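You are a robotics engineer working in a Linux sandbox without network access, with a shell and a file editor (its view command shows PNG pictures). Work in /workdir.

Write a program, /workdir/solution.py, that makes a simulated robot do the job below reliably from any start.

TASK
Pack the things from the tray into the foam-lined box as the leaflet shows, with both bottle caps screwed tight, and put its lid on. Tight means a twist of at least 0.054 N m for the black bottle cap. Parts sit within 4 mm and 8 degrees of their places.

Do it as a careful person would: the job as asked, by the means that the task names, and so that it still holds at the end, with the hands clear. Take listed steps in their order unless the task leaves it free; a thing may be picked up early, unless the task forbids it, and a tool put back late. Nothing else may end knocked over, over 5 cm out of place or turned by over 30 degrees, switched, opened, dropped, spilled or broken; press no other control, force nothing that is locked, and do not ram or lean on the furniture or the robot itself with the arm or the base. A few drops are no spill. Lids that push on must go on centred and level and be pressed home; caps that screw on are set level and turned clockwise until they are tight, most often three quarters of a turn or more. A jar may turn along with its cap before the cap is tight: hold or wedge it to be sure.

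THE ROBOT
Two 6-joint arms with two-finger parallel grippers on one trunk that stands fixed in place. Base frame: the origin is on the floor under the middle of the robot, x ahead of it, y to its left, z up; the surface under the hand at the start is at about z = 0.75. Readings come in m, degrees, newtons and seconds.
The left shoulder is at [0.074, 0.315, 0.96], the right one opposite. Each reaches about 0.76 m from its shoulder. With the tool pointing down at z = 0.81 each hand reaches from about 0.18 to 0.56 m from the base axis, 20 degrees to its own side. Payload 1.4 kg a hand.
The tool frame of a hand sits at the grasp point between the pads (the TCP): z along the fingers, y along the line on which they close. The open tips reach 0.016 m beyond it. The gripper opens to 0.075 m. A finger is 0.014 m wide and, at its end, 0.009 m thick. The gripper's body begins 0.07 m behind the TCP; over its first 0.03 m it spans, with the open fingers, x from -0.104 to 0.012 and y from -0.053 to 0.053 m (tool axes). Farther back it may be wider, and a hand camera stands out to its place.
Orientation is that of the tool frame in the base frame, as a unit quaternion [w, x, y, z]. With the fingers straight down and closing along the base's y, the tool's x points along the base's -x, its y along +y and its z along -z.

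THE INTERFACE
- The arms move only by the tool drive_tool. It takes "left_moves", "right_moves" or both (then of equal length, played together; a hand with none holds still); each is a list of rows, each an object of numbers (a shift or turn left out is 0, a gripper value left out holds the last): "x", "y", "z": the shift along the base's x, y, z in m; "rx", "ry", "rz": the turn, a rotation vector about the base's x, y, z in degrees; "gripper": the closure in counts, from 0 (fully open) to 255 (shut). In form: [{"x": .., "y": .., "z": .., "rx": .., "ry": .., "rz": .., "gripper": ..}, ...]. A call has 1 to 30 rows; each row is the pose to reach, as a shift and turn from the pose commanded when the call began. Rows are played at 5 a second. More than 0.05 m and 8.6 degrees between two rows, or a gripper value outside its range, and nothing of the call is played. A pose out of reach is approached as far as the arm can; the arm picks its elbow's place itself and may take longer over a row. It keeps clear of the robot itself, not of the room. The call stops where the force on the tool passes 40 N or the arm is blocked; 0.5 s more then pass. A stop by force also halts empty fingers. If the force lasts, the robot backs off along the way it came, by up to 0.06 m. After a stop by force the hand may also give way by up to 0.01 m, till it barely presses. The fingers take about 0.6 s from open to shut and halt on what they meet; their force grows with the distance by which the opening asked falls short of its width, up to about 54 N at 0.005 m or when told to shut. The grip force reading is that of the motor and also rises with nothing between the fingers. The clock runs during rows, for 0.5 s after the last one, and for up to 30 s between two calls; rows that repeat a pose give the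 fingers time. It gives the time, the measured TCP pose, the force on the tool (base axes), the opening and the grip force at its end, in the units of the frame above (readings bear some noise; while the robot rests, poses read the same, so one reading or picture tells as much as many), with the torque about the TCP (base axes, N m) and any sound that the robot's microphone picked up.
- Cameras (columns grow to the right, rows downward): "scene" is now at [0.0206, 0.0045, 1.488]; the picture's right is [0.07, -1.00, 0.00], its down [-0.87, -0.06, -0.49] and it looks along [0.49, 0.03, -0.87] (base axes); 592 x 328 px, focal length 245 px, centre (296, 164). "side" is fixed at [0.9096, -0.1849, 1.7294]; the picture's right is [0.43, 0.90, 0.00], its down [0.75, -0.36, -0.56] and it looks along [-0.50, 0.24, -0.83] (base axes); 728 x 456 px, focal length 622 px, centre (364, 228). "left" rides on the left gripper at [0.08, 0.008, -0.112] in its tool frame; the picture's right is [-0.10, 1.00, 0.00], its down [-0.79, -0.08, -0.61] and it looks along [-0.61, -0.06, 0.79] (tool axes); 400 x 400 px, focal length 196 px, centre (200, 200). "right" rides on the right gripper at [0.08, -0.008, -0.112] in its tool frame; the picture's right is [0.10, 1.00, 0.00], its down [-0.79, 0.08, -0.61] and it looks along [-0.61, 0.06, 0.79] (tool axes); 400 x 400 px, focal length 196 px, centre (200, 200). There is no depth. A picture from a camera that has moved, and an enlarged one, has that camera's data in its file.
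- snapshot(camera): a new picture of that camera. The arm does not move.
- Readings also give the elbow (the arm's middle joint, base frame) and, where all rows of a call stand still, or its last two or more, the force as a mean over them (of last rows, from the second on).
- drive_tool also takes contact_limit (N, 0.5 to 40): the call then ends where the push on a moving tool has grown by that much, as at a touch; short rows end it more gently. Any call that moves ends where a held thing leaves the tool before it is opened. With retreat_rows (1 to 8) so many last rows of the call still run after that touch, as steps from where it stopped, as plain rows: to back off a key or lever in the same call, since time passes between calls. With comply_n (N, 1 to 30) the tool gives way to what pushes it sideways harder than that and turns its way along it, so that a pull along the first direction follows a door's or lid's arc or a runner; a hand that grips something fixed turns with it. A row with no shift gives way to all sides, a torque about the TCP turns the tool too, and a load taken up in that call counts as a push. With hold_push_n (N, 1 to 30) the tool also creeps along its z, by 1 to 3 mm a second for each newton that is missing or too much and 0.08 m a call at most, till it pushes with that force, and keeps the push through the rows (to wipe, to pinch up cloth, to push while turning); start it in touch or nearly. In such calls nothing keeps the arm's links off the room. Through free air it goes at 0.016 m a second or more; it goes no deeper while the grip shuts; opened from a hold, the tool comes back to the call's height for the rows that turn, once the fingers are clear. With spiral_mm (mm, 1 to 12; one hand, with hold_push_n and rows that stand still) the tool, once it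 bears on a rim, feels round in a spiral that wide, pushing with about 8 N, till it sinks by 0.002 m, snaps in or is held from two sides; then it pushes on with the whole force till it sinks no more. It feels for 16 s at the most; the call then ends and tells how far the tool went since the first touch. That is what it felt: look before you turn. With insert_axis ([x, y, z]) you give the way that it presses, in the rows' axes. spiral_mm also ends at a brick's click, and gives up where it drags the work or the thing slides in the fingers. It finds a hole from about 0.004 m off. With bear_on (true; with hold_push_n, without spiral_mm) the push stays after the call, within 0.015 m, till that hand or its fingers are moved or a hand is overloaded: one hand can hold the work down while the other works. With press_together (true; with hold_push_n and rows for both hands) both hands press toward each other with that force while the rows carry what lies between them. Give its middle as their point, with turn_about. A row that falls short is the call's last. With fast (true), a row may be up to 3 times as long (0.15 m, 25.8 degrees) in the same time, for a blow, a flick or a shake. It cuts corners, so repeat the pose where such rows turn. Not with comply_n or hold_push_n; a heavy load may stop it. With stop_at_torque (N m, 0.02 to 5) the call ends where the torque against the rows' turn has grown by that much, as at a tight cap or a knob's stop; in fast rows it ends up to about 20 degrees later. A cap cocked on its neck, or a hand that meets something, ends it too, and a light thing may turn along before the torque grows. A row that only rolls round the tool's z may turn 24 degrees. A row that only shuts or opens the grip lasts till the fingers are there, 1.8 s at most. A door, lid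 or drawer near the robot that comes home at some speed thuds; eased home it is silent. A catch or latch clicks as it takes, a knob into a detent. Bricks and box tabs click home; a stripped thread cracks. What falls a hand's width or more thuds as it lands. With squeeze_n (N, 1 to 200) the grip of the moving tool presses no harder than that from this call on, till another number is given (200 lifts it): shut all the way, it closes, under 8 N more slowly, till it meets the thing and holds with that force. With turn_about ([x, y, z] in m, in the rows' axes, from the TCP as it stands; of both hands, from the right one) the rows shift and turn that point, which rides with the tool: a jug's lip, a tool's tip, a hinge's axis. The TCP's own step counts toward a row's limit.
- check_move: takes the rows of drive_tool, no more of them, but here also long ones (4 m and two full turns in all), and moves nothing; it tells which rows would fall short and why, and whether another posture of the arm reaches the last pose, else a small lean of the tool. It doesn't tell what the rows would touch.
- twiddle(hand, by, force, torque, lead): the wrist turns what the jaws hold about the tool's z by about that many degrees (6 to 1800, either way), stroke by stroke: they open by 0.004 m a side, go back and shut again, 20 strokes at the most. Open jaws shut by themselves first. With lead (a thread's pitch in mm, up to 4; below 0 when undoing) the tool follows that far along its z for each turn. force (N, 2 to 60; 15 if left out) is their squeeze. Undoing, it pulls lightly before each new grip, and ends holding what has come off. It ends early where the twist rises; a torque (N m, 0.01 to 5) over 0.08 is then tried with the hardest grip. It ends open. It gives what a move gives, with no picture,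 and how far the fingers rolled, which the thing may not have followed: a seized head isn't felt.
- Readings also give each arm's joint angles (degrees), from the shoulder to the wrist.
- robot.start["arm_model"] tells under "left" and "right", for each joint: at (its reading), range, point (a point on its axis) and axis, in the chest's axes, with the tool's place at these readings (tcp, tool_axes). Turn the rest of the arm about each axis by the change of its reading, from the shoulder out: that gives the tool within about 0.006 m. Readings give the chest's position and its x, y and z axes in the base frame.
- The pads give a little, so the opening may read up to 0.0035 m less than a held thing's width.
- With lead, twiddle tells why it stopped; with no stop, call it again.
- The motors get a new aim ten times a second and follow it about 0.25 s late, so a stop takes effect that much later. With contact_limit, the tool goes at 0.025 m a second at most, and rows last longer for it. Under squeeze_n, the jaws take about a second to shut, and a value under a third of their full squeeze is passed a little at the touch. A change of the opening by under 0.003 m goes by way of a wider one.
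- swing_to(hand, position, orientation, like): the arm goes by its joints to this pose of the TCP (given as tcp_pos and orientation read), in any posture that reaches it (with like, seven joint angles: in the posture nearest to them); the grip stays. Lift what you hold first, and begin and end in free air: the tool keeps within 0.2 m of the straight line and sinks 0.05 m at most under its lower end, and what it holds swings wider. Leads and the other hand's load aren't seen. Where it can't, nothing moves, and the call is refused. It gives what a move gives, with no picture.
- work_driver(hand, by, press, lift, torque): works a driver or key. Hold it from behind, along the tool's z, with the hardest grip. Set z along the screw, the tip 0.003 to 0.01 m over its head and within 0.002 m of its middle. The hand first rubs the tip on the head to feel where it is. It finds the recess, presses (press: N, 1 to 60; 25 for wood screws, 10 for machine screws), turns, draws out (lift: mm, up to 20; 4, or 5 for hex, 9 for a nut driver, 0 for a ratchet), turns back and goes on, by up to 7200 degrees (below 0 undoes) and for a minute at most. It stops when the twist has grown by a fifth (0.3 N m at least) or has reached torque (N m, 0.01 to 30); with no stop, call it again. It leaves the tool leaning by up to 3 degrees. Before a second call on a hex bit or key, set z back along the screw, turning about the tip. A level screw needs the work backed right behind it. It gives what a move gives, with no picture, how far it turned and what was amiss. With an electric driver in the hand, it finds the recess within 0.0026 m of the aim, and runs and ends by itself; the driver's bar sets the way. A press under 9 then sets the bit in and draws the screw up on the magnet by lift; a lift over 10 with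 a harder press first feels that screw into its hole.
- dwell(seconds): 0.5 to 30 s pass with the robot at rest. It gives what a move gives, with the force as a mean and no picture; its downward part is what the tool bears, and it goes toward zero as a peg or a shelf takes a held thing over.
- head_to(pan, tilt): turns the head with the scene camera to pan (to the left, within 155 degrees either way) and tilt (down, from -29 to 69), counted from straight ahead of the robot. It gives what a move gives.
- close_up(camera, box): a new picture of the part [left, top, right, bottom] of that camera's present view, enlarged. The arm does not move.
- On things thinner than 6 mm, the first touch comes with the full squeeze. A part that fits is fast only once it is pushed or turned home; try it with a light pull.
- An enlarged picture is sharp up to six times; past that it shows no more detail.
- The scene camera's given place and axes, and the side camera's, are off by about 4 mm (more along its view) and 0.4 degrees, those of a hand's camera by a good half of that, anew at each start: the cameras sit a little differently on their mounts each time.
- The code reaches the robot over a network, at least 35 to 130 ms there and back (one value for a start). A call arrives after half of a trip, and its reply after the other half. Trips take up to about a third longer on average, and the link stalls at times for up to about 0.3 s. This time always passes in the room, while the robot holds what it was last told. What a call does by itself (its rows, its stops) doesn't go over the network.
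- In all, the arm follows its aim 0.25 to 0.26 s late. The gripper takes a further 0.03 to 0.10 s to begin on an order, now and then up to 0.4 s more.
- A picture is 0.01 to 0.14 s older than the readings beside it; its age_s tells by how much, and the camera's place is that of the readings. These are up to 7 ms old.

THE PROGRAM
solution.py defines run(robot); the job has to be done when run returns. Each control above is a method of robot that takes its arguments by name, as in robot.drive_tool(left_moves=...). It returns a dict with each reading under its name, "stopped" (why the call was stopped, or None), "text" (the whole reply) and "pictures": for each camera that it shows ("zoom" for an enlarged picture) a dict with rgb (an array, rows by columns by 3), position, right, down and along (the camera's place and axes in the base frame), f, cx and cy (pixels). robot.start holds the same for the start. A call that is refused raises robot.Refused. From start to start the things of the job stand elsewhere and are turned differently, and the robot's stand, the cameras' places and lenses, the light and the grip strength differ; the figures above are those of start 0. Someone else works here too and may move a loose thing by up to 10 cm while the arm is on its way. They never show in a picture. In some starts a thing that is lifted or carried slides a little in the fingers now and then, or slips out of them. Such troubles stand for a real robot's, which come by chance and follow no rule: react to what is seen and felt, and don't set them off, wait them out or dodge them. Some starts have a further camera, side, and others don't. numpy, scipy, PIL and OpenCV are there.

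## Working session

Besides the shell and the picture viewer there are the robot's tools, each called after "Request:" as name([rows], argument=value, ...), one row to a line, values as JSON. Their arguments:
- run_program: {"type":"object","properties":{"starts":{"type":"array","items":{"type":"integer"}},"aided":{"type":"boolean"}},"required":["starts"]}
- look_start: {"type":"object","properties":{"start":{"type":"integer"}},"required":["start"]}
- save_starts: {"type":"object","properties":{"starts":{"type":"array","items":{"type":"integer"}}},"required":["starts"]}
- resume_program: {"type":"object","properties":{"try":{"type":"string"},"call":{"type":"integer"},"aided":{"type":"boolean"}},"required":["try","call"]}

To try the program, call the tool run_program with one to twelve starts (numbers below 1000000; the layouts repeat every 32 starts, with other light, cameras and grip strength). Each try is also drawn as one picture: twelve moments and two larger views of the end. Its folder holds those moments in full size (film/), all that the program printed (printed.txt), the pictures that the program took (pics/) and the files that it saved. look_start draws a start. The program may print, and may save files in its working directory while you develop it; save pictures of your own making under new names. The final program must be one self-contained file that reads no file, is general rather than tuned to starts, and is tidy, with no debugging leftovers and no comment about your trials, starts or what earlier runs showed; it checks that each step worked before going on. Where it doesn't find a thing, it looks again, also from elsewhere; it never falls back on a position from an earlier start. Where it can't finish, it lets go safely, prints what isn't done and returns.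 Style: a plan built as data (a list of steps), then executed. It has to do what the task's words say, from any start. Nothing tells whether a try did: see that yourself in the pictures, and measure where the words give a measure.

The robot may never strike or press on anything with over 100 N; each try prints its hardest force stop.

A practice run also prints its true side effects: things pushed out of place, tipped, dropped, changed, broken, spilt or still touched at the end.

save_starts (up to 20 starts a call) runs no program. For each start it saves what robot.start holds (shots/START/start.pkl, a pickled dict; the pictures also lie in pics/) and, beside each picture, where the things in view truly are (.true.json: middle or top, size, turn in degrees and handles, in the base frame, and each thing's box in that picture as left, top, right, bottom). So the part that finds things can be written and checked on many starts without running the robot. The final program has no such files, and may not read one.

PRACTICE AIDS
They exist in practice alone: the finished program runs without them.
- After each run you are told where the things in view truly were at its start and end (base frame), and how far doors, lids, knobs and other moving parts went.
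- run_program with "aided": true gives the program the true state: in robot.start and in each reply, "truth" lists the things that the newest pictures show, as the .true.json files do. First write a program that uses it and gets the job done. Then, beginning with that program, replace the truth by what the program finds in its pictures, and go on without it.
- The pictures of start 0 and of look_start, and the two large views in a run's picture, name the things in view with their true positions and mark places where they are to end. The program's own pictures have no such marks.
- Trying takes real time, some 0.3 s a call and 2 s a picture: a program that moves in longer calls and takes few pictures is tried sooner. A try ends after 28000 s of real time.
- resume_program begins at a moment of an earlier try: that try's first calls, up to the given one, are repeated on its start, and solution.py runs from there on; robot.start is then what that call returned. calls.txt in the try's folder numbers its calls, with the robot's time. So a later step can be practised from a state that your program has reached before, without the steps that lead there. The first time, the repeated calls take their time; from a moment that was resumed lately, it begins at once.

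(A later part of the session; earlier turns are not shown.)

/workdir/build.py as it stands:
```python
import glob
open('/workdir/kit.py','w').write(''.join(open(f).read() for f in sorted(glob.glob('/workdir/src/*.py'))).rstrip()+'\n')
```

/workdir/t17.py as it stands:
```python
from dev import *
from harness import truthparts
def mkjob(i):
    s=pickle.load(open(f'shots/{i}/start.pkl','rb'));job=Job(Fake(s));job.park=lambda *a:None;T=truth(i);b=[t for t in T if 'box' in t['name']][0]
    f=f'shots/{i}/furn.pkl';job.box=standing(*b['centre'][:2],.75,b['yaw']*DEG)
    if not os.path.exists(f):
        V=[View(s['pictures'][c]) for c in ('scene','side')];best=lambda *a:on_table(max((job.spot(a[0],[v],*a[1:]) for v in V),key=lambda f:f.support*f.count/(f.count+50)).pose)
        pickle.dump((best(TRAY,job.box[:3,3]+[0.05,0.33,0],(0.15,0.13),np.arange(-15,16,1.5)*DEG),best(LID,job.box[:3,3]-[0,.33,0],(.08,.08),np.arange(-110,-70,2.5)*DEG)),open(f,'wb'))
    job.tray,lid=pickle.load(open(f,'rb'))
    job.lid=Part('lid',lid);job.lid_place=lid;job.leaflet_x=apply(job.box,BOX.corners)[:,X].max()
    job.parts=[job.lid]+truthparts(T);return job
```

```bash
cd /workdir; cat src/70_job.py
```

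```text
# ---------------------------------------------------------------- what is where

CALIBRATION_ANGLES = [  # lean, sideways lean and roll of the tool, in degrees, for the left arm
    (15, 0, 0), (20, 12, -45), (15, -15, -90), (30, 15, -100), (35, -12, -30), (12, 18, 20), (30, -10, 60),
    (15, 12, 100), (8, -18, 85), (45, 0, 10)]
SURVEY_ANGLES = [(0, 0, 0), (10, 0, -90), (10, 0, 90), (25, 0, 0), (30, 0, -70), (30, 0, 70), (5, 0, -110),
                 (5, 0, 110), (40, 0, 20), (10, 0, -40), (10, 0, 40), (40, 0, -20)]
FACING = np.arange(-125, -54, 2.5) * DEG    # how the box may be turned, or its opposite
SURVEY_CHANGES = [(8, -12, 15), (0, 0, 0), (5, 12, -15)]  # so that each survey looks from elsewhere than the last
TABLE = shift(0.5, 0, TABLE_Z), [block(1500, 2500, -100, 0)]
TABLE_LOAD = shift(0.5, 0, TABLE_Z), [block(1500, 2500, 0, 80)]
ROBOT = np.eye(4), [block(326, 870, 0, 863), *(block(146, 120, 0, 1040, x=50, y=y) for y in (-300, 300))]
LEAFLET_SOLIDS = [block(400, 500, 0, 320, x=200, y=-250)]


@dataclass(eq=False)
class Part:
    kind: str
    pose: np.ndarray
    place: str = None   # the name of its place in the box, once it is there
    turned: float = 0   # for a cap: how far it has been screwed on

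    @property
    def shape(self):
        return SHAPES[self.kind]

    @property
    def body(self):
        return self.pose, self.shape.solids

    @property
    def corners(self):
        return apply(self.pose, self.shape.corners)

    def doubt(self, turns_deg, shifts_mm):
        """A spread about and along the base's axes."""
        return lever(inverse(self.pose) @ shift(*self.pose[:3, 3])) @ spread(turns_deg, shifts_mm)


def on_table(pose):
    return standing(*pose[:2, 3], TABLE_Z, yaw_of(pose))


def grid(frame, xs, ys, step):
    """Points that cover a rectangle in a frame's plane."""
    x, y = np.meshgrid(np.arange(*xs, step), np.arange(*ys, step))
    return apply(frame, np.dstack([x, y, 0 * x]))


class Bench:
    """The arms, and what is known of the things on the table."""

    def __init__(self, robot):
        self.robot = robot
        self.arms = {side: Arm(robot, side) for side in ('left', 'right')}
        self.box = self.tray = self.lid = None
        self.lid_place = None   # where the lid lay on the table
        self.false_boxes = []
        self.parts = []
        self.phantoms = []  # what was taken for a part and turned out to be none
        self.surveys = 0
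        self.leaflet_x = None   # the leaflet leans back from here, behind the box and on the right of the tray

    def holder(self):
        return next((arm for arm in self.arms.values() if arm.part), None)

    def holder_of(self, part):
        return next((arm for arm in self.arms.values() if arm.part is part), None)

    def loose(self, kind=None):
        """The parts that are neither packed nor held."""
        return [part for part in self.parts if not part.place and not self.holder_of(part) and kind in (None, part.kind)]

    def packed(self, place):
        return next((part for part in self.parts if part.place == place), None)

    def missing(self):
        """The kind of each part that has not been found."""
        wanted = Counter(place.kind for place in PLACES.values()) - Counter(part.kind for part in self.parts)
        return [kind for kind in COLOURS for _ in range(wanted[kind])]

    def leaflet(self):
        return shift(self.leaflet_x, self.tray[Y, 3] - 0.18, TABLE_Z) @ turn(Y, 25 * DEG), LEAFLET_SOLIDS

    def things(self, *without):
        """The box, the tray and the parts that no hand holds."""
        return [(self.box, box_shape().solids), (self.tray, TRAY_SOLIDS),
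                *(part.body for part in self.parts if part not in without and not self.holder_of(part))]

    def obstacles(self, *without):
        """All that is known to stand about."""
        return [TABLE, ROBOT] + ([] if self.tray is None else [self.leaflet(), *self.things(*without)])

    def blockers(self, *without):
        """All that is known to block a view."""
        held = [(arm.tool @ arm.held, arm.part.shape.solids) for arm in self.arms.values() if arm.part not in (None, *without)]
        return self.things(*without) + held

    def surroundings(self):
        """The obstacles for long moves, which keep above whatever may stand on the table unseen."""
        return self.obstacles() + [TABLE_LOAD]

    def park(self, *arms):
        for arm in arms or self.arms.values():
            if abs(arm.joints - arm.rest).max() > 3 * DEG:
                arm.travel(arm.rest, self.surroundings())

    def call(self, arm):
        """Makes room for an arm."""
        self.park(*(other for other in self.arms.values() if other is not arm))
        return arm

    # ------------------------------------------------------------ the box, the tray and the lid

    def overview(self, camera):
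        self.park()
        return View(self.robot.snapshot(camera=camera)['pictures'][camera])

    def spot(self, shape, views, middle, reach, yaws, other_than=()):
        """Finds a large thing that stands level, within some reach of a point."""
        guesses = [guess for view in views for guess in sweep(shape, view, middle, reach, yaws, 4 * MM, 6)]
        fits = [refine(shape, guess, views, spread((0, 0, 5), (20, 20, 3)), 4 * MM) for guess in guesses]
        found = max(fits, key=lambda one: one.support * one.count / (one.count + 50)
                    - any(np.less(gap(one.pose, pose), (0.02, 10 * DEG)).all() for pose in other_than))
        LOG('spot', round(found.support, 2), found.count, found.pose[:3, 3], yaw_of(found.pose) / DEG)
        return found

    def prepare(self):
        """Finds the box and the tray with the fixed cameras, and calibrates both arms against the box."""
        shape, facings = box_shape(spacing=6), np.r_[FACING, FACING + np.pi]
        views = {camera: self.overview(camera) for camera in ('scene', 'side') if camera in self.robot.start['pictures']}
        boxes = {camera: self.spot(shape, [view], (0.42, -0.05, TABLE_Z), (0.25, 0.35), facings, self.false_boxes)
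                 for camera, view in views.items()}
        camera, found = max(boxes.items(), key=lambda item: item[1].support)
        self.box = on_table(found.pose)
        self.leaflet_x = apply(self.box, BOX.corners)[:, X].max()
        trays = [self.spot(TRAY, [view], self.box[:3, 3] + [0.05, 0.33, 0], (0.15, 0.13), np.arange(-15, 16, 1.5) * DEG)
                 for view in views.values()]
        self.tray = on_table(max(trays, key=lambda tray: tray.support).pose)
        for side in ('right', 'left'):
            good = self.calibrate(self.arms[side])
            again = refine(shape, found.pose, [self.overview(camera)], spread(0.05, 0.3), 1 * MM)
            LOG('still', round(found.support, 2), round(again.support, 2))
            if again.support < found.support - 0.07:
                raise Lost('the box was moved')
            if not good:
                self.false_boxes = [self.box]
                raise Trouble(f'the {side} camera has not seen enough of the box')

    def look_about(self, arm, middle):
        """Pictures from a hand's camera of what lies round a point."""
        return self.tour(arm, grid(shift(*middle), (-0.18, 0.181), (-0.18, 0.181), 0.06).reshape(-1, 3) + [0, 0, 0.04], 3)

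    def find_lid(self):
        """Finds the lid on the table: near its last place or, at first, on the right of the box."""
        middle = self.lid_place[:3, 3] if self.lid else self.box[:3, 3] - [0, 0.35, 0]
        found = self.spot(LID, self.look_about(self.arms['right'], middle), middle, (0.2, 0.2), np.arange(-180, 0, 2.5) * DEG)
        if found.support < 0.5:
            raise Trouble('the lid was not found')
        if not self.lid:
            self.lid = Part('lid', None)
            self.parts.append(self.lid)
        self.lid.pose = self.lid_place = on_table(found.pose)

    def follow_box(self):
        """Finds the box anew; tells whether it has been moved."""
        views = self.look_about(self.arms['left' if self.arms['right'].part else 'right'], self.box[:3, 3])
        found = self.spot(self.box_edges(6), views, self.box[:3, 3], (0.14, 0.14), yaw_of(self.box) + np.arange(-45, 46, 2.5) * DEG)
        LOG('follow', D(self.box, found.pose))
        if found.support < 0.5:
            raise Trouble('the box was not found')
        before = self.box
        self.move_box(on_table(found.pose))
        return gap(before, self.box)[0] > 0.008

    def box_edges(self, spacing):
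        return box_shape(frozenset(part.place for part in self.parts), spacing)

    def move_box(self, pose):
        for part in self.parts:
            if part.place:
                part.pose = pose @ inverse(self.box) @ part.pose
        self.box = pose

    def fit_box(self, views, near, sigma):
        """The box's pose as it shows round a pose near which the hand is to work."""
        found = fit(self.box_edges(3), self.box, views, lever(inverse(self.box) @ near) @ sigma, self.blockers()[1:])
        LOG(' box', round(found.support, 2), found.count, D(near, found.pose @ inverse(self.box) @ near))
        [SHOW(view, box_shape(), found.pose) for view in views]
        if found.count > 25 and found.support < 0.6:
            raise Lost('the box is not where it was')
        return found.pose

    def check_box(self, views, near, sigma):
        self.move_box(self.fit_box(views, near, sigma))

    def calibrate(self, arm):
        """Learns how far an arm's readings are off, from pictures of the box; tells whether enough of them agree."""
        self.call(arm).model = ArmModel(arm.side, arm.model.mount)
        mirror = np.array([1, 1, 1] if arm.side == 'left' else [1, -1, -1])
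        points = apply(self.box, [(x * MM, y * MM, FOAM_TOP * MM) for x, y, *_ in POCKETS.values()])
        misfits = np.zeros(0)
        for angles in CALIBRATION_ANGLES:
            doubt = 1 / (1 + len(misfits))
            tool = arm.vantage(points, mirror * angles, 0.875 + 0.075 * doubt + np.array([0, 0.03, 0.06]),
                               self.surroundings(), 0.03 + 0.05 * doubt, (4 + 12 * doubt) * DEG)
            if tool is None:
                continue
            arm.travel(tool, self.surroundings(), opening=0, margin=0.03 + 0.03 * doubt)
            view = arm.look()
            found = align(box_shape(), self.box, view, int(15 + 45 * doubt))
            if found.support > 0.55:
                arm.model.learn(arm.joints, view.pose, found, self.box)
                misfits = arm.model.solve()
        LOG('cal', arm.side, misfits.round(1))
        return (misfits < 2).sum() >= 6

    # ------------------------------------------------------------ the parts

    def tour(self, arm, points, count):
        """Pictures from several sides that between them show the points."""
        views, need = [], np.ones(len(points))
        for angles in np.array(SURVEY_ANGLES[:count]) + SURVEY_CHANGES[self.surveys % len(SURVEY_CHANGES)]:
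            tool = self.call(arm).vantage(points, angles, [0.87, 0.9, 0.93], self.surroundings(), 0.025, 4 * DEG, need)
            if tool is not None:
                arm.travel(tool, self.surroundings(), opening=0)
                views.append(arm.look())
                views[-1].blockers += [(arm.tool @ arm.held, arm.part.shape.solids)] if arm.part else []
                near = np.linalg.norm(points - views[-1].pose[:3, 3], axis=1) < 0.36
                need[views[-1].sees(points) & near] *= 0.35
        return views

    def ground(self, points):
        """The points, put on what lies under them."""
        heights = np.full(points.shape[:-1], TABLE_Z)
        for pose, half, height in ((self.tray, TRAY.high, TRAY_FLOOR), (self.lid.pose, LID.high, LID_TOP),
                                   (self.box, BOX.high, FOAM_TOP)):
            heights[(abs(apply(inverse(pose), points)) < half)[..., :2].all(-1)] = TABLE_Z + height * MM
        return np.concatenate([points[..., :2], heights[..., None]], -1)

    def survey(self):
        """Makes sure of the parts that are known and seeks the others: about the tray, then the box, then the lid."""
        left, right = self.arms.values()
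        self.surveys += 1
        area = self.tray, (-0.22, 0.33), (-0.19, 0.31)
        views = self.tour(left, grid(*area, 0.06).reshape(-1, 3) + [0.03, 0.03, 0.03], 12)
        self.place_tray(views)
        grey = tone_of(views, grid(self.tray, (-0.16, 0.16), (-0.14, 0.14), 0.01), 'tray')
        self.seek(left, views, grey, area, [(self.box, BOX.solids)])
        if self.missing():
            area = self.box, (-0.22, 0.22), (-0.2, 0.2)
            views = self.tour(left, grid(*area, 0.06).reshape(-1, 3) + [0, 0, 0.03], 9)
            self.seek(left, views, grey, area, [(self.box, box_shape().solids)])
        if self.missing() or any(part is not self.lid and part.pose[Y, 3] < self.box[Y, 3] for part in self.loose()):
            area = self.lid.pose, (-0.25, 0.25), (-0.2, 0.2)
            views = self.tour(right, grid(*area, 0.06).reshape(-1, 3) + [0, 0, 0.03], 9)
            grey = tone_of(views, grid(self.lid.pose @ shift(z=LID_TOP * MM), (-0.13, 0.13), (-0.09, 0.09), 0.01), 'white')
            self.seek(right, views, grey, area, [(self.box, BOX.solids)])
        self.phantoms = []
        if self.missing():
            raise Trouble('not found: ' + ', '.join(self.missing()))

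    def place_tray(self, views):
        fits = []
        for x, y in ((0, 0), (0.035, 0), (-0.035, 0), (0, 0.035), (0, -0.035), (0.07, 0), (-0.07, 0)):
            fits.append(fit(TRAY, self.tray @ shift(x, y), views, spread((0.1, 0.1, 1.5), (12, 12, 1)), self.blockers()[2:]))
            LOG('tray', round(fits[-1].support, 2), fits[-1].count, D(self.tray, fits[-1].pose))
            if fits[-1].support > 0.72:
                break
        self.tray = on_table(max(fits, key=lambda found: found.support).pose)

    def seek(self, arm, views, grey, area, known):
        """Forgets the loose parts that the views show to be gone, and adds the missing ones that they show."""
        for part in self.loose():
            found = self.glance(part, [view for view in views if Search.distance(view, part.pose[:3, 3]) < 0.4])
            if found.count > 60 and found.support < 0.45:
                LOG('gone', part.kind, found.support, found.count)
                self.forget(part)
        if not self.missing():
            return
        search = Search(views, grey, self.ground(grid(*area, SEARCH_CELL)))
        for body in known + [part.body for part in self.parts if not self.holder_of(part)]:
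            search.exclude(*body)
        for sure in (True, False, False):
            for kind in self.missing():
                mark, pose = search.best(kind, False, self.phantoms)
                if mark < 0.8 and not sure:
                    mark, pose = max((mark, pose), search.best(kind, True, self.phantoms), key=lambda one: one[0])
                LOG('seek', kind, sure, round(mark, 2), pose[:3, 3], pose[2, 2].round(1))
                part = Part(kind, pose)
                if mark > 0.8 if sure else mark > 0.6 and self.confirm(arm, part):
                    self.parts.append(part)
                    search.exclude(*part.body)

    def study(self, arm, part):
        """Enlarged pictures of a part from three sides."""
        views = []
        for angles in SURVEY_ANGLES[:6]:
            tool = self.call(arm).vantage(part.corners, angles, [0.87, 0.9, 0.93], self.surroundings(), 0.025, 4 * DEG)
            if tool is not None and len(views) < 3:
                arm.travel(tool, self.surroundings())
                views.append(arm.look(part.corners, 0.02))
        return views

    def confirm(self, arm, part):
        """Whether pictures from close by, each judged by itself, show a part that may be there."""
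        views = self.study(arm, part)
        part.pose = fit(part.shape, part.pose, views, part.doubt((1, 1, 4), (3, 3, 1)), self.blockers()).pose
        fits = [fit(part.shape, part.pose, [view], part.doubt((0.5, 0.5, 1.5), (1.5, 1.5, 1)), self.blockers()) for view in views]
        LOG('confirm', part.kind, [(round(float(found.support), 2), found.count) for found in fits], part.pose[:3, 3])
        if sum((found.support - 0.5) * found.count for found in fits) > 0:
            return True
        self.phantoms.append(part)
        return False

    def glance(self, part, views):
        return refine(part.shape, part.pose, views, part.doubt((0.3, 0.3, 1.5), (2, 2, 1)), 2 * MM, self.blockers(part))

    def sight(self, arm, part, turns_deg, shifts_mm, border=0.01):
        """Looks at a part where it rests and brings its pose up to date, unless it is hidden."""
        view = arm.look(part.corners, border)
        found = fit(part.shape, part.pose, [view], part.doubt(turns_deg, shifts_mm), self.blockers(part))
        LOG(' sight', round(found.support, 2), found.count, D(part.pose, found.pose))
        SHOW(view, part.shape, found.pose)
        if found.support > 0.36 and found.count > 15:
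            part.pose = found.pose
        elif found.count > 30:
            self.forget(part)
            raise Lost(f'the {part.kind} is not where it was')

    def forget(self, part):
        """Leaves a part to be sought anew."""
        if part is not self.lid and not part.place:
            self.parts.remove(part)

    def check_around(self, arm):
        """Makes sure that the things under a hand, which it must keep clear of, have not been moved."""
        view = arm.look()
        found = refine(self.box_edges(4), self.box, [view], spread(0.5, 3), 3 * MM, self.blockers()[1:])
        LOG(' around box', round(found.support, 2), found.count)
        if found.count > 100 and found.support < 0.4:
            raise Lost('the box is not where it was')
        for part in self.loose():
            if np.linalg.norm(part.pose[:2, 3] - arm.tool[:2, 3]) < 0.2:
                found = self.glance(part, [view])
                if found.count > 25 and found.support < 0.45:
                    wide = found.support
                    view_of_it = arm.look(part.corners, 0.02)
                    found = fit(part.shape, part.pose, [view_of_it], part.doubt((0.5, 0.5, 3), (3, 3, 2)), self.blockers(part))
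                    LOG(' around', part.kind, round(wide, 2), round(found.support, 2), found.count)
                    if found.count > 25 and found.support < 0.33:
                        self.forget(part)
                        raise Lost(f'the {part.kind} is not where it was')
```

```bash
cd /workdir; cat src/75_work.py
```

```text
# ---------------------------------------------------------------- carrying parts

SQUEEZE, FIRM_SQUEEZE = 30, 50  # N
HEAVY = ('battery', 'adaptor', 'heater', 'lid')
PROBE = 0.014                   # how far a part is sent into its place, to feel whether it enters
HOPS = 13                       # how often a part that meets the rim is tried again, ever farther to the side
LID_PRESS = 0.018               # how far the hand is sent past the lid's seat; the soft arm makes that about 9 N


class Packer(Bench):
    errand = None   # the place that the carried part is meant for, and the room that it is to leave free
    source = None   # its pose when it was taken, and that of the tool
    awkward = frozenset()   # the kinds of part that need a finer choice of grasps, and less room

    def seats(self, name):
        """The poses at which a part may be let go in its place, and what each costs."""
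        place = PLACES[name]
        if place.kind == 'cap':
            yaws = np.arange(0, 360, 30) * DEG
            return self.box @ shift(place.x, place.y, place.floor) @ turn(Z, yaws), 0 * yaws
        if name == 'lid':
            poses = self.box @ shift(z=place.floor) @ turn(Z, [0, np.pi])
            return poses, 2.0 * (poses[:, :3, X] @ self.lid.pose[:3, X] < 0)
        ways = [(0, 0, 0), (0.007, 0, 0.4)] + [(0.012, 0, 1)] * (place.kind in self.awkward)
        if abs(place.y) > 0.04:
            ways += [(0.011, np.sign(place.y) * tilt * DEG, 0.5 + 0.15 * tilt) for tilt in (4, 8)]
        poses = [shift(place.x, place.y, place.floor + drop) @ turn(X, tilt) @ turn(Z, yaw)
                 for drop, tilt, _ in ways for yaw in (0, np.pi)]
        return self.box @ np.array(poses), np.repeat([cost for *_, cost in ways], 2)

    def bottle_for(self, cap):
        return self.packed(cap.replace('cap', 'bottle'))

    def rests(self, part, keep_free=()):
        """The free poses on the tray and the lid at which a part may be set down, and what each costs."""
        if part is self.lid:
            return self.lid_place[None], np.zeros(1)
        others = [other.body for other in self.parts if other not in (part, self.lid)]
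        others += [(self.box, BOX.solids), (self.lid.pose, LID.solids[1:]), self.leaflet(), *keep_free]
        upright = part.pose[Z, Z] > 0.7
        on_tray = resting_places(part.shape, self.tray @ shift(z=TRAY_FLOOR * MM), (0.157, 0.137), others, upright)
        on_lid = resting_places(part.shape, self.lid.pose @ shift(z=LID_TOP * MM), (0.13, 0.09), others, upright)
        return np.concatenate([on_tray[0], on_lid[0]]), np.r_[on_tray[1], on_lid[1] + 0.8]

    def least_room(self, part):
        return TIGHT_ROOM if part.kind in self.awkward else LEAST_ROOM

    def plan(self, part, place, keep_free=(), without=()):
        """The next carry of a part toward its place (with none: aside) or, if a hand holds it, the rest of this carry."""
        arms, holder, fine = list(self.arms.values()), self.holder_of(part), part.kind in self.awkward
        grasps, room = grasps_for(part.kind, fine), (self.obstacles(part, *without), self.least_room(part))
        if holder:
            grasps = Grasps(np.concatenate([grasps.tools, [inverse(holder.held)]]), np.r_[grasps.widths, holder.opening],
                            np.r_[grasps.costs, 3])

        def costs_at(pose):
            return np.concatenate([station_costs(arm, pose, grasps, *room) for arm in arms])

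        if holder:
            take = np.full((len(arms), len(grasps.costs)), np.inf)
            take[arms.index(holder), -1] = -3
        else:
            take = costs_at(part.pose)
        if place is None:
            ends, leave = [None], np.zeros((1, take.size))
        else:
            ends, prices = self.seats(place)
            leave = np.array([costs_at(end) + price + self.view_costs(part, end, grasps) for end, price in zip(ends, prices)])
        leg = first_leg(arms, grasps, take.ravel(), leave, ends, lambda: self.rests(part, keep_free), costs_at, bool(place))
        cost = leg.cost if leg else np.inf
        if not holder and part is not self.lid and part.pose[Z, Z] > 0.95 and take.min() > 0.7:
            askew = askew_grasps(part.kind, fine)
            for arm in arms:
                costs = station_costs(arm, part.pose, askew, *room) + askew.costs + 2.5 * CARRY_COST + leave.min()
                if costs.min() < cost:
                    cost, best = costs.min(), costs.argmin()
                    leg = Leg(arm, askew.tools[best], askew.widths[best], None, False, cost)
        return leg

    def view_costs(self, part, end, grasps):
        """What it costs, for each arm and grasp, that the camera would see a place at a flat angle or behind a wall."""
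        mouth = inverse(self.box) @ shift(z=0.02) @ end
        eyes = np.concatenate([(mouth @ grasps.tools @ arm.model.mount)[:, :3, 3] for arm in self.arms.values()])
        blind = hidden(eyes, mouth[:3, 3], box_shape().solids[:4], 0)
        return 0.8 * blind + (1 if part.kind == 'cap' else 0.3) * flatness(eyes - mouth[:3, 3]) ** 2

    def choose(self, places):
        """The next carry for one of the places: its part, its errand and its leg."""
        for place in places:
            options = [(part, (place, ()), self.plan(part, place)) for part in self.loose(PLACES[place].kind)]
            options = [option for option in options if option[2]]
            if options:
                return min(options, key=lambda option: option[2].cost)
        for place in places:
            for part in self.loose(PLACES[place].kind):
                option = self.clear_way(part, place)
                if option:
                    return option
        kinds = {PLACES[place].kind for place in places}
        if kinds <= self.awkward:
            raise Trouble(f'no way was found to pack the {places[0]}')
        self.awkward |= kinds
        LOG('awkward', kinds)
        return self.choose(places)

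    def clear_way(self, part, place):
        """A carry that takes away one of the loose parts that keep the hand from this one."""
        near = sorted(set(self.loose()) - {part, self.lid}, key=lambda other: gap(other.pose, part.pose)[0])
        for without in [*([other] for other in near[:6]), *itertools.combinations(near[:5], 2), near]:
            leg = self.plan(part, place, (), without)
            if leg is None:
                continue
            hand = [(leg.arm.above(part.pose @ leg.grasp, height), open_hand(leg.width)) for height in (0, 0.03)]
            for other in without:
                if clearance(other.shape.solids, other.pose, hand)[0] < 0.006:
                    aside = self.plan(other, None, hand)
                    if aside:
                        return other, (None, hand), aside
        return None

    def pack(self, *places):
        """Puts parts into these places, in any order."""
        for _ in range(10 * len(places)):
            waiting = [place for place in places if not self.packed(place)]
            if not waiting:
                return
            arm, leg = self.holder(), None
            if not arm:
                part, self.errand, leg = self.choose(waiting)
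                arm = leg.arm
                t = part.pose @ leg.grasp
                LOG(part.kind, self.errand[0], arm.side, 'final' if leg.final else 'askew' if leg.end is None else 'rest', 'cost %.1f slant %.0f tilt %.0f' % (leg.cost, np.arccos(np.clip(-t[2, 2], -1, 1)) / DEG, np.arcsin(t[2, 1]) / DEG), leg.grasp[:3, 3] / MM, leg.grasp[:3, 1])
                self.pick(arm, part, leg)
            self.deliver(arm, leg)
        raise Trouble(f'the {waiting[0]} does not get to its place')

    def deliver(self, arm, leg):
        """Takes the part in a hand to its place or to a resting place."""
        part, arrived = arm.part, False
        for _ in range(5):
            if leg is None or not self.still_fits(arm, leg):
                leg, arrived = self.plan(part, *self.errand) or self.way_back(arm), False
                LOG(' replanned', leg.final, leg.cost)
            if arrived:
                break
            self.hover(arm, leg.end @ inverse(arm.held))
            part.pose, before = arm.tool @ arm.held, self.box
            view = arm.look(np.vstack([part.corners, leg.end[:3, 3]]), 0.07)
            self.check_hold(arm, view)
            if leg.final:
                self.check_box([view], leg.end, spread(0.5, (4, 4, 2)))
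                leg.end = self.box @ inverse(before) @ leg.end
                if part.kind == 'cap':
                    bottle = self.bottle_for(self.errand[0])
                    self.sight(arm, bottle, (0.5, 0.5, 2), (0.8, 0.8, 0.4), 0.02)
                    leg.end[:2, 3] = apply(bottle.pose, (0, 0, bottle.shape.high[Z]))[0, :2]
            else:
                self.check_around(arm)
            arrived = True
        else:
            raise Trouble(f'the {part.kind} keeps moving in the fingers')
        if leg.final:
            self.insert(arm, self.errand[0], inverse(self.box) @ leg.end)
        else:
            self.set_down(arm, leg.end)

    def can_leave(self, arm, pose):
        """Whether a hand can leave its part at a pose, as the part now sits in the fingers."""
        hold = Grasps(inverse(arm.held)[None], np.array([arm.opening]), np.zeros(1))
        return station_costs(arm, pose, hold, self.obstacles(), self.least_room(arm.part) - 1.4 * MM)[0] < np.inf

    def still_fits(self, arm, leg):
        return leg.end is not None and (leg.cost == np.inf or self.can_leave(arm, leg.end))

    def way_back(self, arm):
        """A leg that takes the part in a hand to where it was taken, or else to any resting place.

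        If the hand can set it square on none of these, it goes back as it hangs.
        """
        part, (source, tool) = arm.part, self.source
        poses, prices = self.rests(part)
        ends = poses[np.argsort(reach_costs(arm, poses @ inverse(arm.held)) + prices)[:150]]
        outside = clearance(part.shape.solids, source, [(self.box, BOX.solids)])[0] > 0
        for end in [source, *ends] if outside else ends:
            if arm.shyness(end @ inverse(arm.held)) < 1 and self.can_leave(arm, end):
                return Leg(arm, inverse(arm.held), arm.opening, end, False, 0)
        sunk = np.ptp(apply(np.array([source, tool @ arm.held]), part.shape.corners)[..., Z].min(1))
        return Leg(arm, inverse(arm.held), arm.opening, shift(z=sunk) @ tool @ arm.held, False, np.inf)

    def hover(self, arm, tool, opening=None):
        with arm.trying(tool):
            self.call(arm).travel(arm.above(tool, LIFT), self.surroundings(), opening)
            if not arm.settle(arm.above(tool, LIFT), 0.004):
                raise Trouble(f'the {arm.side} hand does not get where it is sent')

    def reach_round(self, arm, part, grasp, width):
        """Brings the open fingers round a part, looking at it on the way down."""
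        self.hover(arm, part.pose @ grasp, width + 2 * FINGER_GAP)
        self.sight(arm, part, (0.3, 0.3, 3), (4, 4, 1), 0.02)
        self.check_around(arm)
        arm.column(part.pose @ grasp, 0.03)
        arm.settle(arm.above(part.pose @ grasp, 0.03), 0.002)
        self.sight(arm, part, (0.3, 0.3, 1), (1, 1, 0.7))
        tool = part.pose @ grasp
        arm.column(tool, 0, 0.01, gain=0)
        LOG(' down', D(tool, arm.tool), arm.force)
        if arm.tool[Z, 3] > tool[Z, 3] + 0.007 or not arm.settle(tool, 0.0015):
            arm.mishaps.append(tool)
            raise Trouble(f'the fingers did not get round the {part.kind}')

    def pick(self, arm, part, leg):
        self.reach_round(arm, part, leg.grasp, leg.width)
        found = fit(part.shape, part.pose, [arm.look(part.corners)], part.doubt(0.3, 0.5), self.blockers(part))
        LOG(' last sight', round(found.support, 2), found.count, D(part.pose, found.pose))
        part.pose, tool = found.pose if found.support > 0.4 else part.pose, arm.tool
        arm.grip(0, FIRM_SQUEEZE if part.kind in HEAVY else SQUEEZE)
        LOG(' grip', arm.opening, leg.width, D(tool, arm.tool), arm.force)
        if arm.empty:
            arm.mishaps.append(tool)
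            raise Lost(f'the fingers missed the {part.kind}')
        shares = (1, 0.7, 0.4, 0) if leg.end is None else (1,)
        arm.taken = [squared(inverse(arm.tool) @ part.pose, part.kind, share) for share in shares]
        arm.part, arm.held, self.source = part, arm.taken[0], (part.pose, arm.tool)
        arm.rise()
        self.look_at_hold(arm)
        LOG(' opening', arm.opening)

    def check_hold(self, arm, view):
        """Brings up to date how a part sits in the fingers. The more it has moved, the clearer that has to show."""
        part, walls, pads = arm.part, [(self.box, box_shape().solids[:4])], shift(*PADS)
        if arm.empty:
            raise Lost(f'the {part.kind} has slipped out of the fingers')

        def best(holds, turns, shifts):
            fits = [fit(part.shape, arm.tool @ held, [view], lever(inverse(held) @ pads) @ spread(turns, shifts), walls)
                    for held in holds]
            return max(fits, key=lambda one: one.support * one.count / (one.count + 20))

        if len(arm.taken) > 1:
            arm.taken = [inverse(arm.tool) @ best(arm.taken, 3, 2).pose]
        found, down = best(arm.taken, 0.8, 0.7), unit(arm.tool[Z, :3] * [-1, 0, -1])
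        swung = [pads @ turn(Y, angle * DEG) @ inverse(pads) @ shift(*down * way) @ arm.taken[0]
                 for way in (0, 0.012, 0.024) for angle in range(-60, 61, 20)]
        searches = [(arm.taken, 1, 0.25)] if part.kind == 'cap' else [(arm.taken, 1, 0.1), (swung, 0.7, 0.15)]
        for holds, below, gain in searches:
            if found.support < below:
                moved = best(holds, (1, 6.5, 1), (4.5, 0.7, 4.5))
                LOG(' hold', round(found.support, 2), round(moved.support, 2), found.count, D(arm.taken[0], inverse(arm.tool) @ found.pose), D(arm.taken[0], inverse(arm.tool) @ moved.pose), len(holds))
                if moved.support > found.support + gain:
                    found, arm.taken = moved, [inverse(arm.tool) @ moved.pose]
        SHOW(view, part.shape, found.pose)
        part.pose, arm.held = found.pose, inverse(arm.tool) @ found.pose

    def look_at_hold(self, arm):
        self.check_hold(arm, arm.look(apply(arm.tool @ arm.held, arm.part.shape.corners), 0.03))

    def enter(self, arm, mouth, probe):
        """Gets the part in a hand some way past the mouth of its place; gives the tool's pose at that mouth."""
        if not arm.ease(self.box @ mouth @ inverse(arm.held), 0.028, 0.018):
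            raise Trouble(f'something is in the way of the {arm.part.kind}')
        view, before = self.look_at_mouth(arm, mouth), arm.held
        self.check_hold(arm, view)
        if np.greater(gap(before, arm.held), (0.014, 9 * DEG)).any():
            raise Trouble(f'the {arm.part.kind} has moved in the fingers')
        self.check_box([view], self.box @ mouth, spread(0.3, 1.5))
        tool = self.box @ mouth @ inverse(arm.held)
        arm.ease(tool, 0.012, 0.008, 0.004)
        LOG(' at', D(self.box @ mouth, arm.tool @ arm.held))
        sight = (inverse(self.box @ mouth) @ view.pose)[:3, 3] @ mouth[:3, :3].T
        for hop in range(HOPS):
            arm.column(tool, -probe, 0.005, gain=0)
            LOG(' in', D(self.box @ mouth, arm.tool @ arm.held), arm.force)
            if arm.tool[Z, 3] < tool[Z, 3] - 0.6 * probe:
                return tool
            along, across = 0.55 * MM * np.sqrt(hop) * np.array([np.cos(2.4 * hop), np.sin(2.4 * hop)])
            aside = apply(turn(Z, np.arctan2(sight[Y], sight[X])), (along * np.clip(1.5 * flatness(sight), 1, 3), across, 0))[0]
            blocked, tool = tool, self.corrected(arm, tool, shift(*aside) @ mouth)
            arm.column(blocked, 0.016, gain=0)
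            arm.column(tool, 0.006, 0.004, gain=0)
        raise Trouble(f'the {arm.part.kind} does not go into its place')

    def insert(self, arm, name, seat):
        """Lowers the part in a hand into its place, to a pose in the box's frame, and lets it go."""
        part, place = arm.part, PLACES[name]
        depth = place.mouth - seat[Z, 3]
        with arm.trying(self.box @ seat @ inverse(arm.held)):
            tool = self.enter(arm, shift(z=depth) @ seat, min(depth, PROBE))
        if part is self.lid:
            arm.column(tool, -depth - LID_PRESS, 0.004, gain=0)
            LOG(' pressed', D(self.box @ seat, arm.tool @ arm.held), arm.force, TEXT(arm.text))
        if depth > PROBE:
            arm.column(tool, -depth, 0.004, gain=0)
            LOG(' down to', D(self.box @ seat, arm.tool @ arm.held), arm.force)
        part.pose = arm.tool @ arm.held
        self.release(arm)
        view = arm.look(part.corners, 0.03)
        self.check_box([view], part.pose, spread(0.4, (2.5, 2.5, 1.5)))
        self.check_seat(arm, part, name, standing(*seat[:2, 3], place.floor, yaw_of(seat)), [view])

    def look_at_mouth(self, arm, mouth):
        part = arm.part
        part.pose = arm.tool @ arm.held
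        return arm.look(np.vstack([part.corners, apply(self.box @ mouth, part.shape.corners[::2])]), 0.03)

    def corrected(self, arm, tool, mouth):
        """A better aim for a hand whose part has come to rest on the rim of its place.

        That the part touches the rim tells its distance from the camera, so one picture shows how far off it is.
        """
        part, view = arm.part, self.look_at_mouth(arm, mouth)
        if arm.empty:
            raise Lost(f'the {part.kind} has slipped out of the fingers')
        box = self.fit_box([view], self.box @ mouth, spread(0.5, (2, 2, 3)))
        resting = shift(z=(box @ mouth - part.pose)[Z, 3]) @ part.pose
        found = fit(part.shape, resting, [view], spread(25 * np.linalg.norm(part.shape.size), (2.5, 2.5, 0.5)),
                    [(box, box_shape().solids[:4])])
        SHOW(view, part.shape, found.pose)
        LOG(' rests', round(found.support, 2), found.count, D(box @ mouth, found.pose), D(resting, found.pose))
        arm.held = inverse(arm.tool) @ found.pose
        arm.taken, miss = [arm.held], to_step(inverse(box @ mouth) @ found.pose)
        tool = self.box @ mouth @ to_pose(-miss * [0.6, 0.6, 0.6, 0.85, 0.85, 0]) @ inverse(self.box @ mouth) @ tool
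        return shift(z=(self.box @ mouth - tool @ arm.held)[Z, 3]) @ tool

    def seat_fit(self, part, place, home, views):
        """How a part shows in its place: at home or, if the views clearly say so, caught on the way there."""
        depth, blockers = place.mouth - place.floor, self.blockers(part)
        tilts = np.minimum(0.6 * depth / part.shape.size[[Y, X]] / DEG, (4, 8))
        seated = fit(part.shape, home, views, spread(1.5, (1, 1, 2)), blockers)
        stuck = max((fit(part.shape, shift(z=share * depth) @ home, views, spread((*tilts, 2), (2.5, 2, 0.2 * depth / MM)), blockers)
                     for share in (0.4, 0.9)), key=lambda one: one.support)
        found = stuck if stuck.support > seated.support + 0.07 else seated
        LOG(' seated', part.kind, round(seated.support, 2), round(stuck.support, 2), seated.count, D(home, seated.pose), D(home, stuck.pose))
        SHOW(views[0], part.shape, found.pose)
        high = (apply(found.pose, part.shape.corners) - apply(home, part.shape.corners))[:, Z].max()
        return found, found.support > 0.45 and high < (0.003 if part is self.lid else 0.005)

    def check_seat(self, arm, part, name, home, views):
        """Counts a part as packed if it has settled at a pose in the box's frame; in doubt it looks from all sides."""
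        place, home = PLACES[name], self.box @ home
        found, sits = self.seat_fit(part, place, home, views)
        if not sits:
            part.pose, part.place = shift(z=(place.mouth - place.floor) / 2) @ home, None
            views = self.study(arm, part)
            for view in views:
                view.pose = self.box @ inverse(self.fit_box([view], home, spread(0.4, 2))) @ view.pose
            found, sits = self.seat_fit(part, place, home, views)
        if not sits:
            part.pose = found.pose
            if found.support < 0.45:
                self.forget(part)
            raise Trouble(f'the {part.kind} is not in its place')
        part.pose, part.place = home, name

    def release(self, arm):
        arm.grip(arm.opening + 2 * FINGER_GAP + 1 * MM)
        arm.part = None
        arm.rise()

    def set_down(self, arm, pose):
        """Lets the part in a hand go where it comes to rest, at a pose or a little above it."""
        part, tool = arm.part, pose @ inverse(arm.held)
        if arm.ease(tool, 0.028, 0.016, 0.008):
            arm.column(tool, -0.005, 0.004, gain=0)
        LOG(' set down', D(pose, arm.tool @ arm.held), arm.force)
        if arm.tool[Z, 3] > tool[Z, 3] + 0.04:
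            arm.mishaps.append(tool)
            raise Trouble(f'something is in the way of the {part.kind}')
        part.pose = pose
        self.release(arm)
        self.sight(arm, part, (0.3, 0.3, 3), (3, 3, 1), 0.02)
```

```bash
cd /workdir; python build.py; python -c "import kit"; time python t13.py 3 2>&1 | tail -5; df -h /workdir | tail -1; du -sh runs; cat rep.py
```

```text
3 83s 26  brbo:R30. heat:L30* tebo:L25~ tebo:R0. soap:L18~ soap:R30. batt:L31~/ batt:L61~ batt:R30/ char:L30 char:R15. adap:L15. heat:L30. rere:L15 rere:R15. whre:L30 whre:R15. grtu:L61~ grtu:R0. whtu:L15. thre:L15 thre:R0. plas:L15. cobu:L0 cobu:R0. lid:R0. 
/dev/vda        252G  2.2G   79G   3% /
565M	runs
"""rep.py RUN: short account of each start"""
import sys,glob,re
for d in sorted(glob.glob(f'/workdir/runs/{sys.argv[1]}*')):
    L=open(d+'/log.txt').read().split('\n');print('#####',d.split('/')[-1],L[-2][:60],'picks',sum(' grip ' in l for l in L),'tries',sum('  in [' in l for l in L),'seats',sum(' seated ' in l for l in L))
    for l in L:
        if any(w in l for w in ('TROUBLE','CRASH','screwed','pressed','gone','confirm','True'*(' follow' in l)or'@@',*sys.argv[2:])): print(l[:230])
real	1m29.350s
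user	1m24.317s
sys	0m0.451s
```

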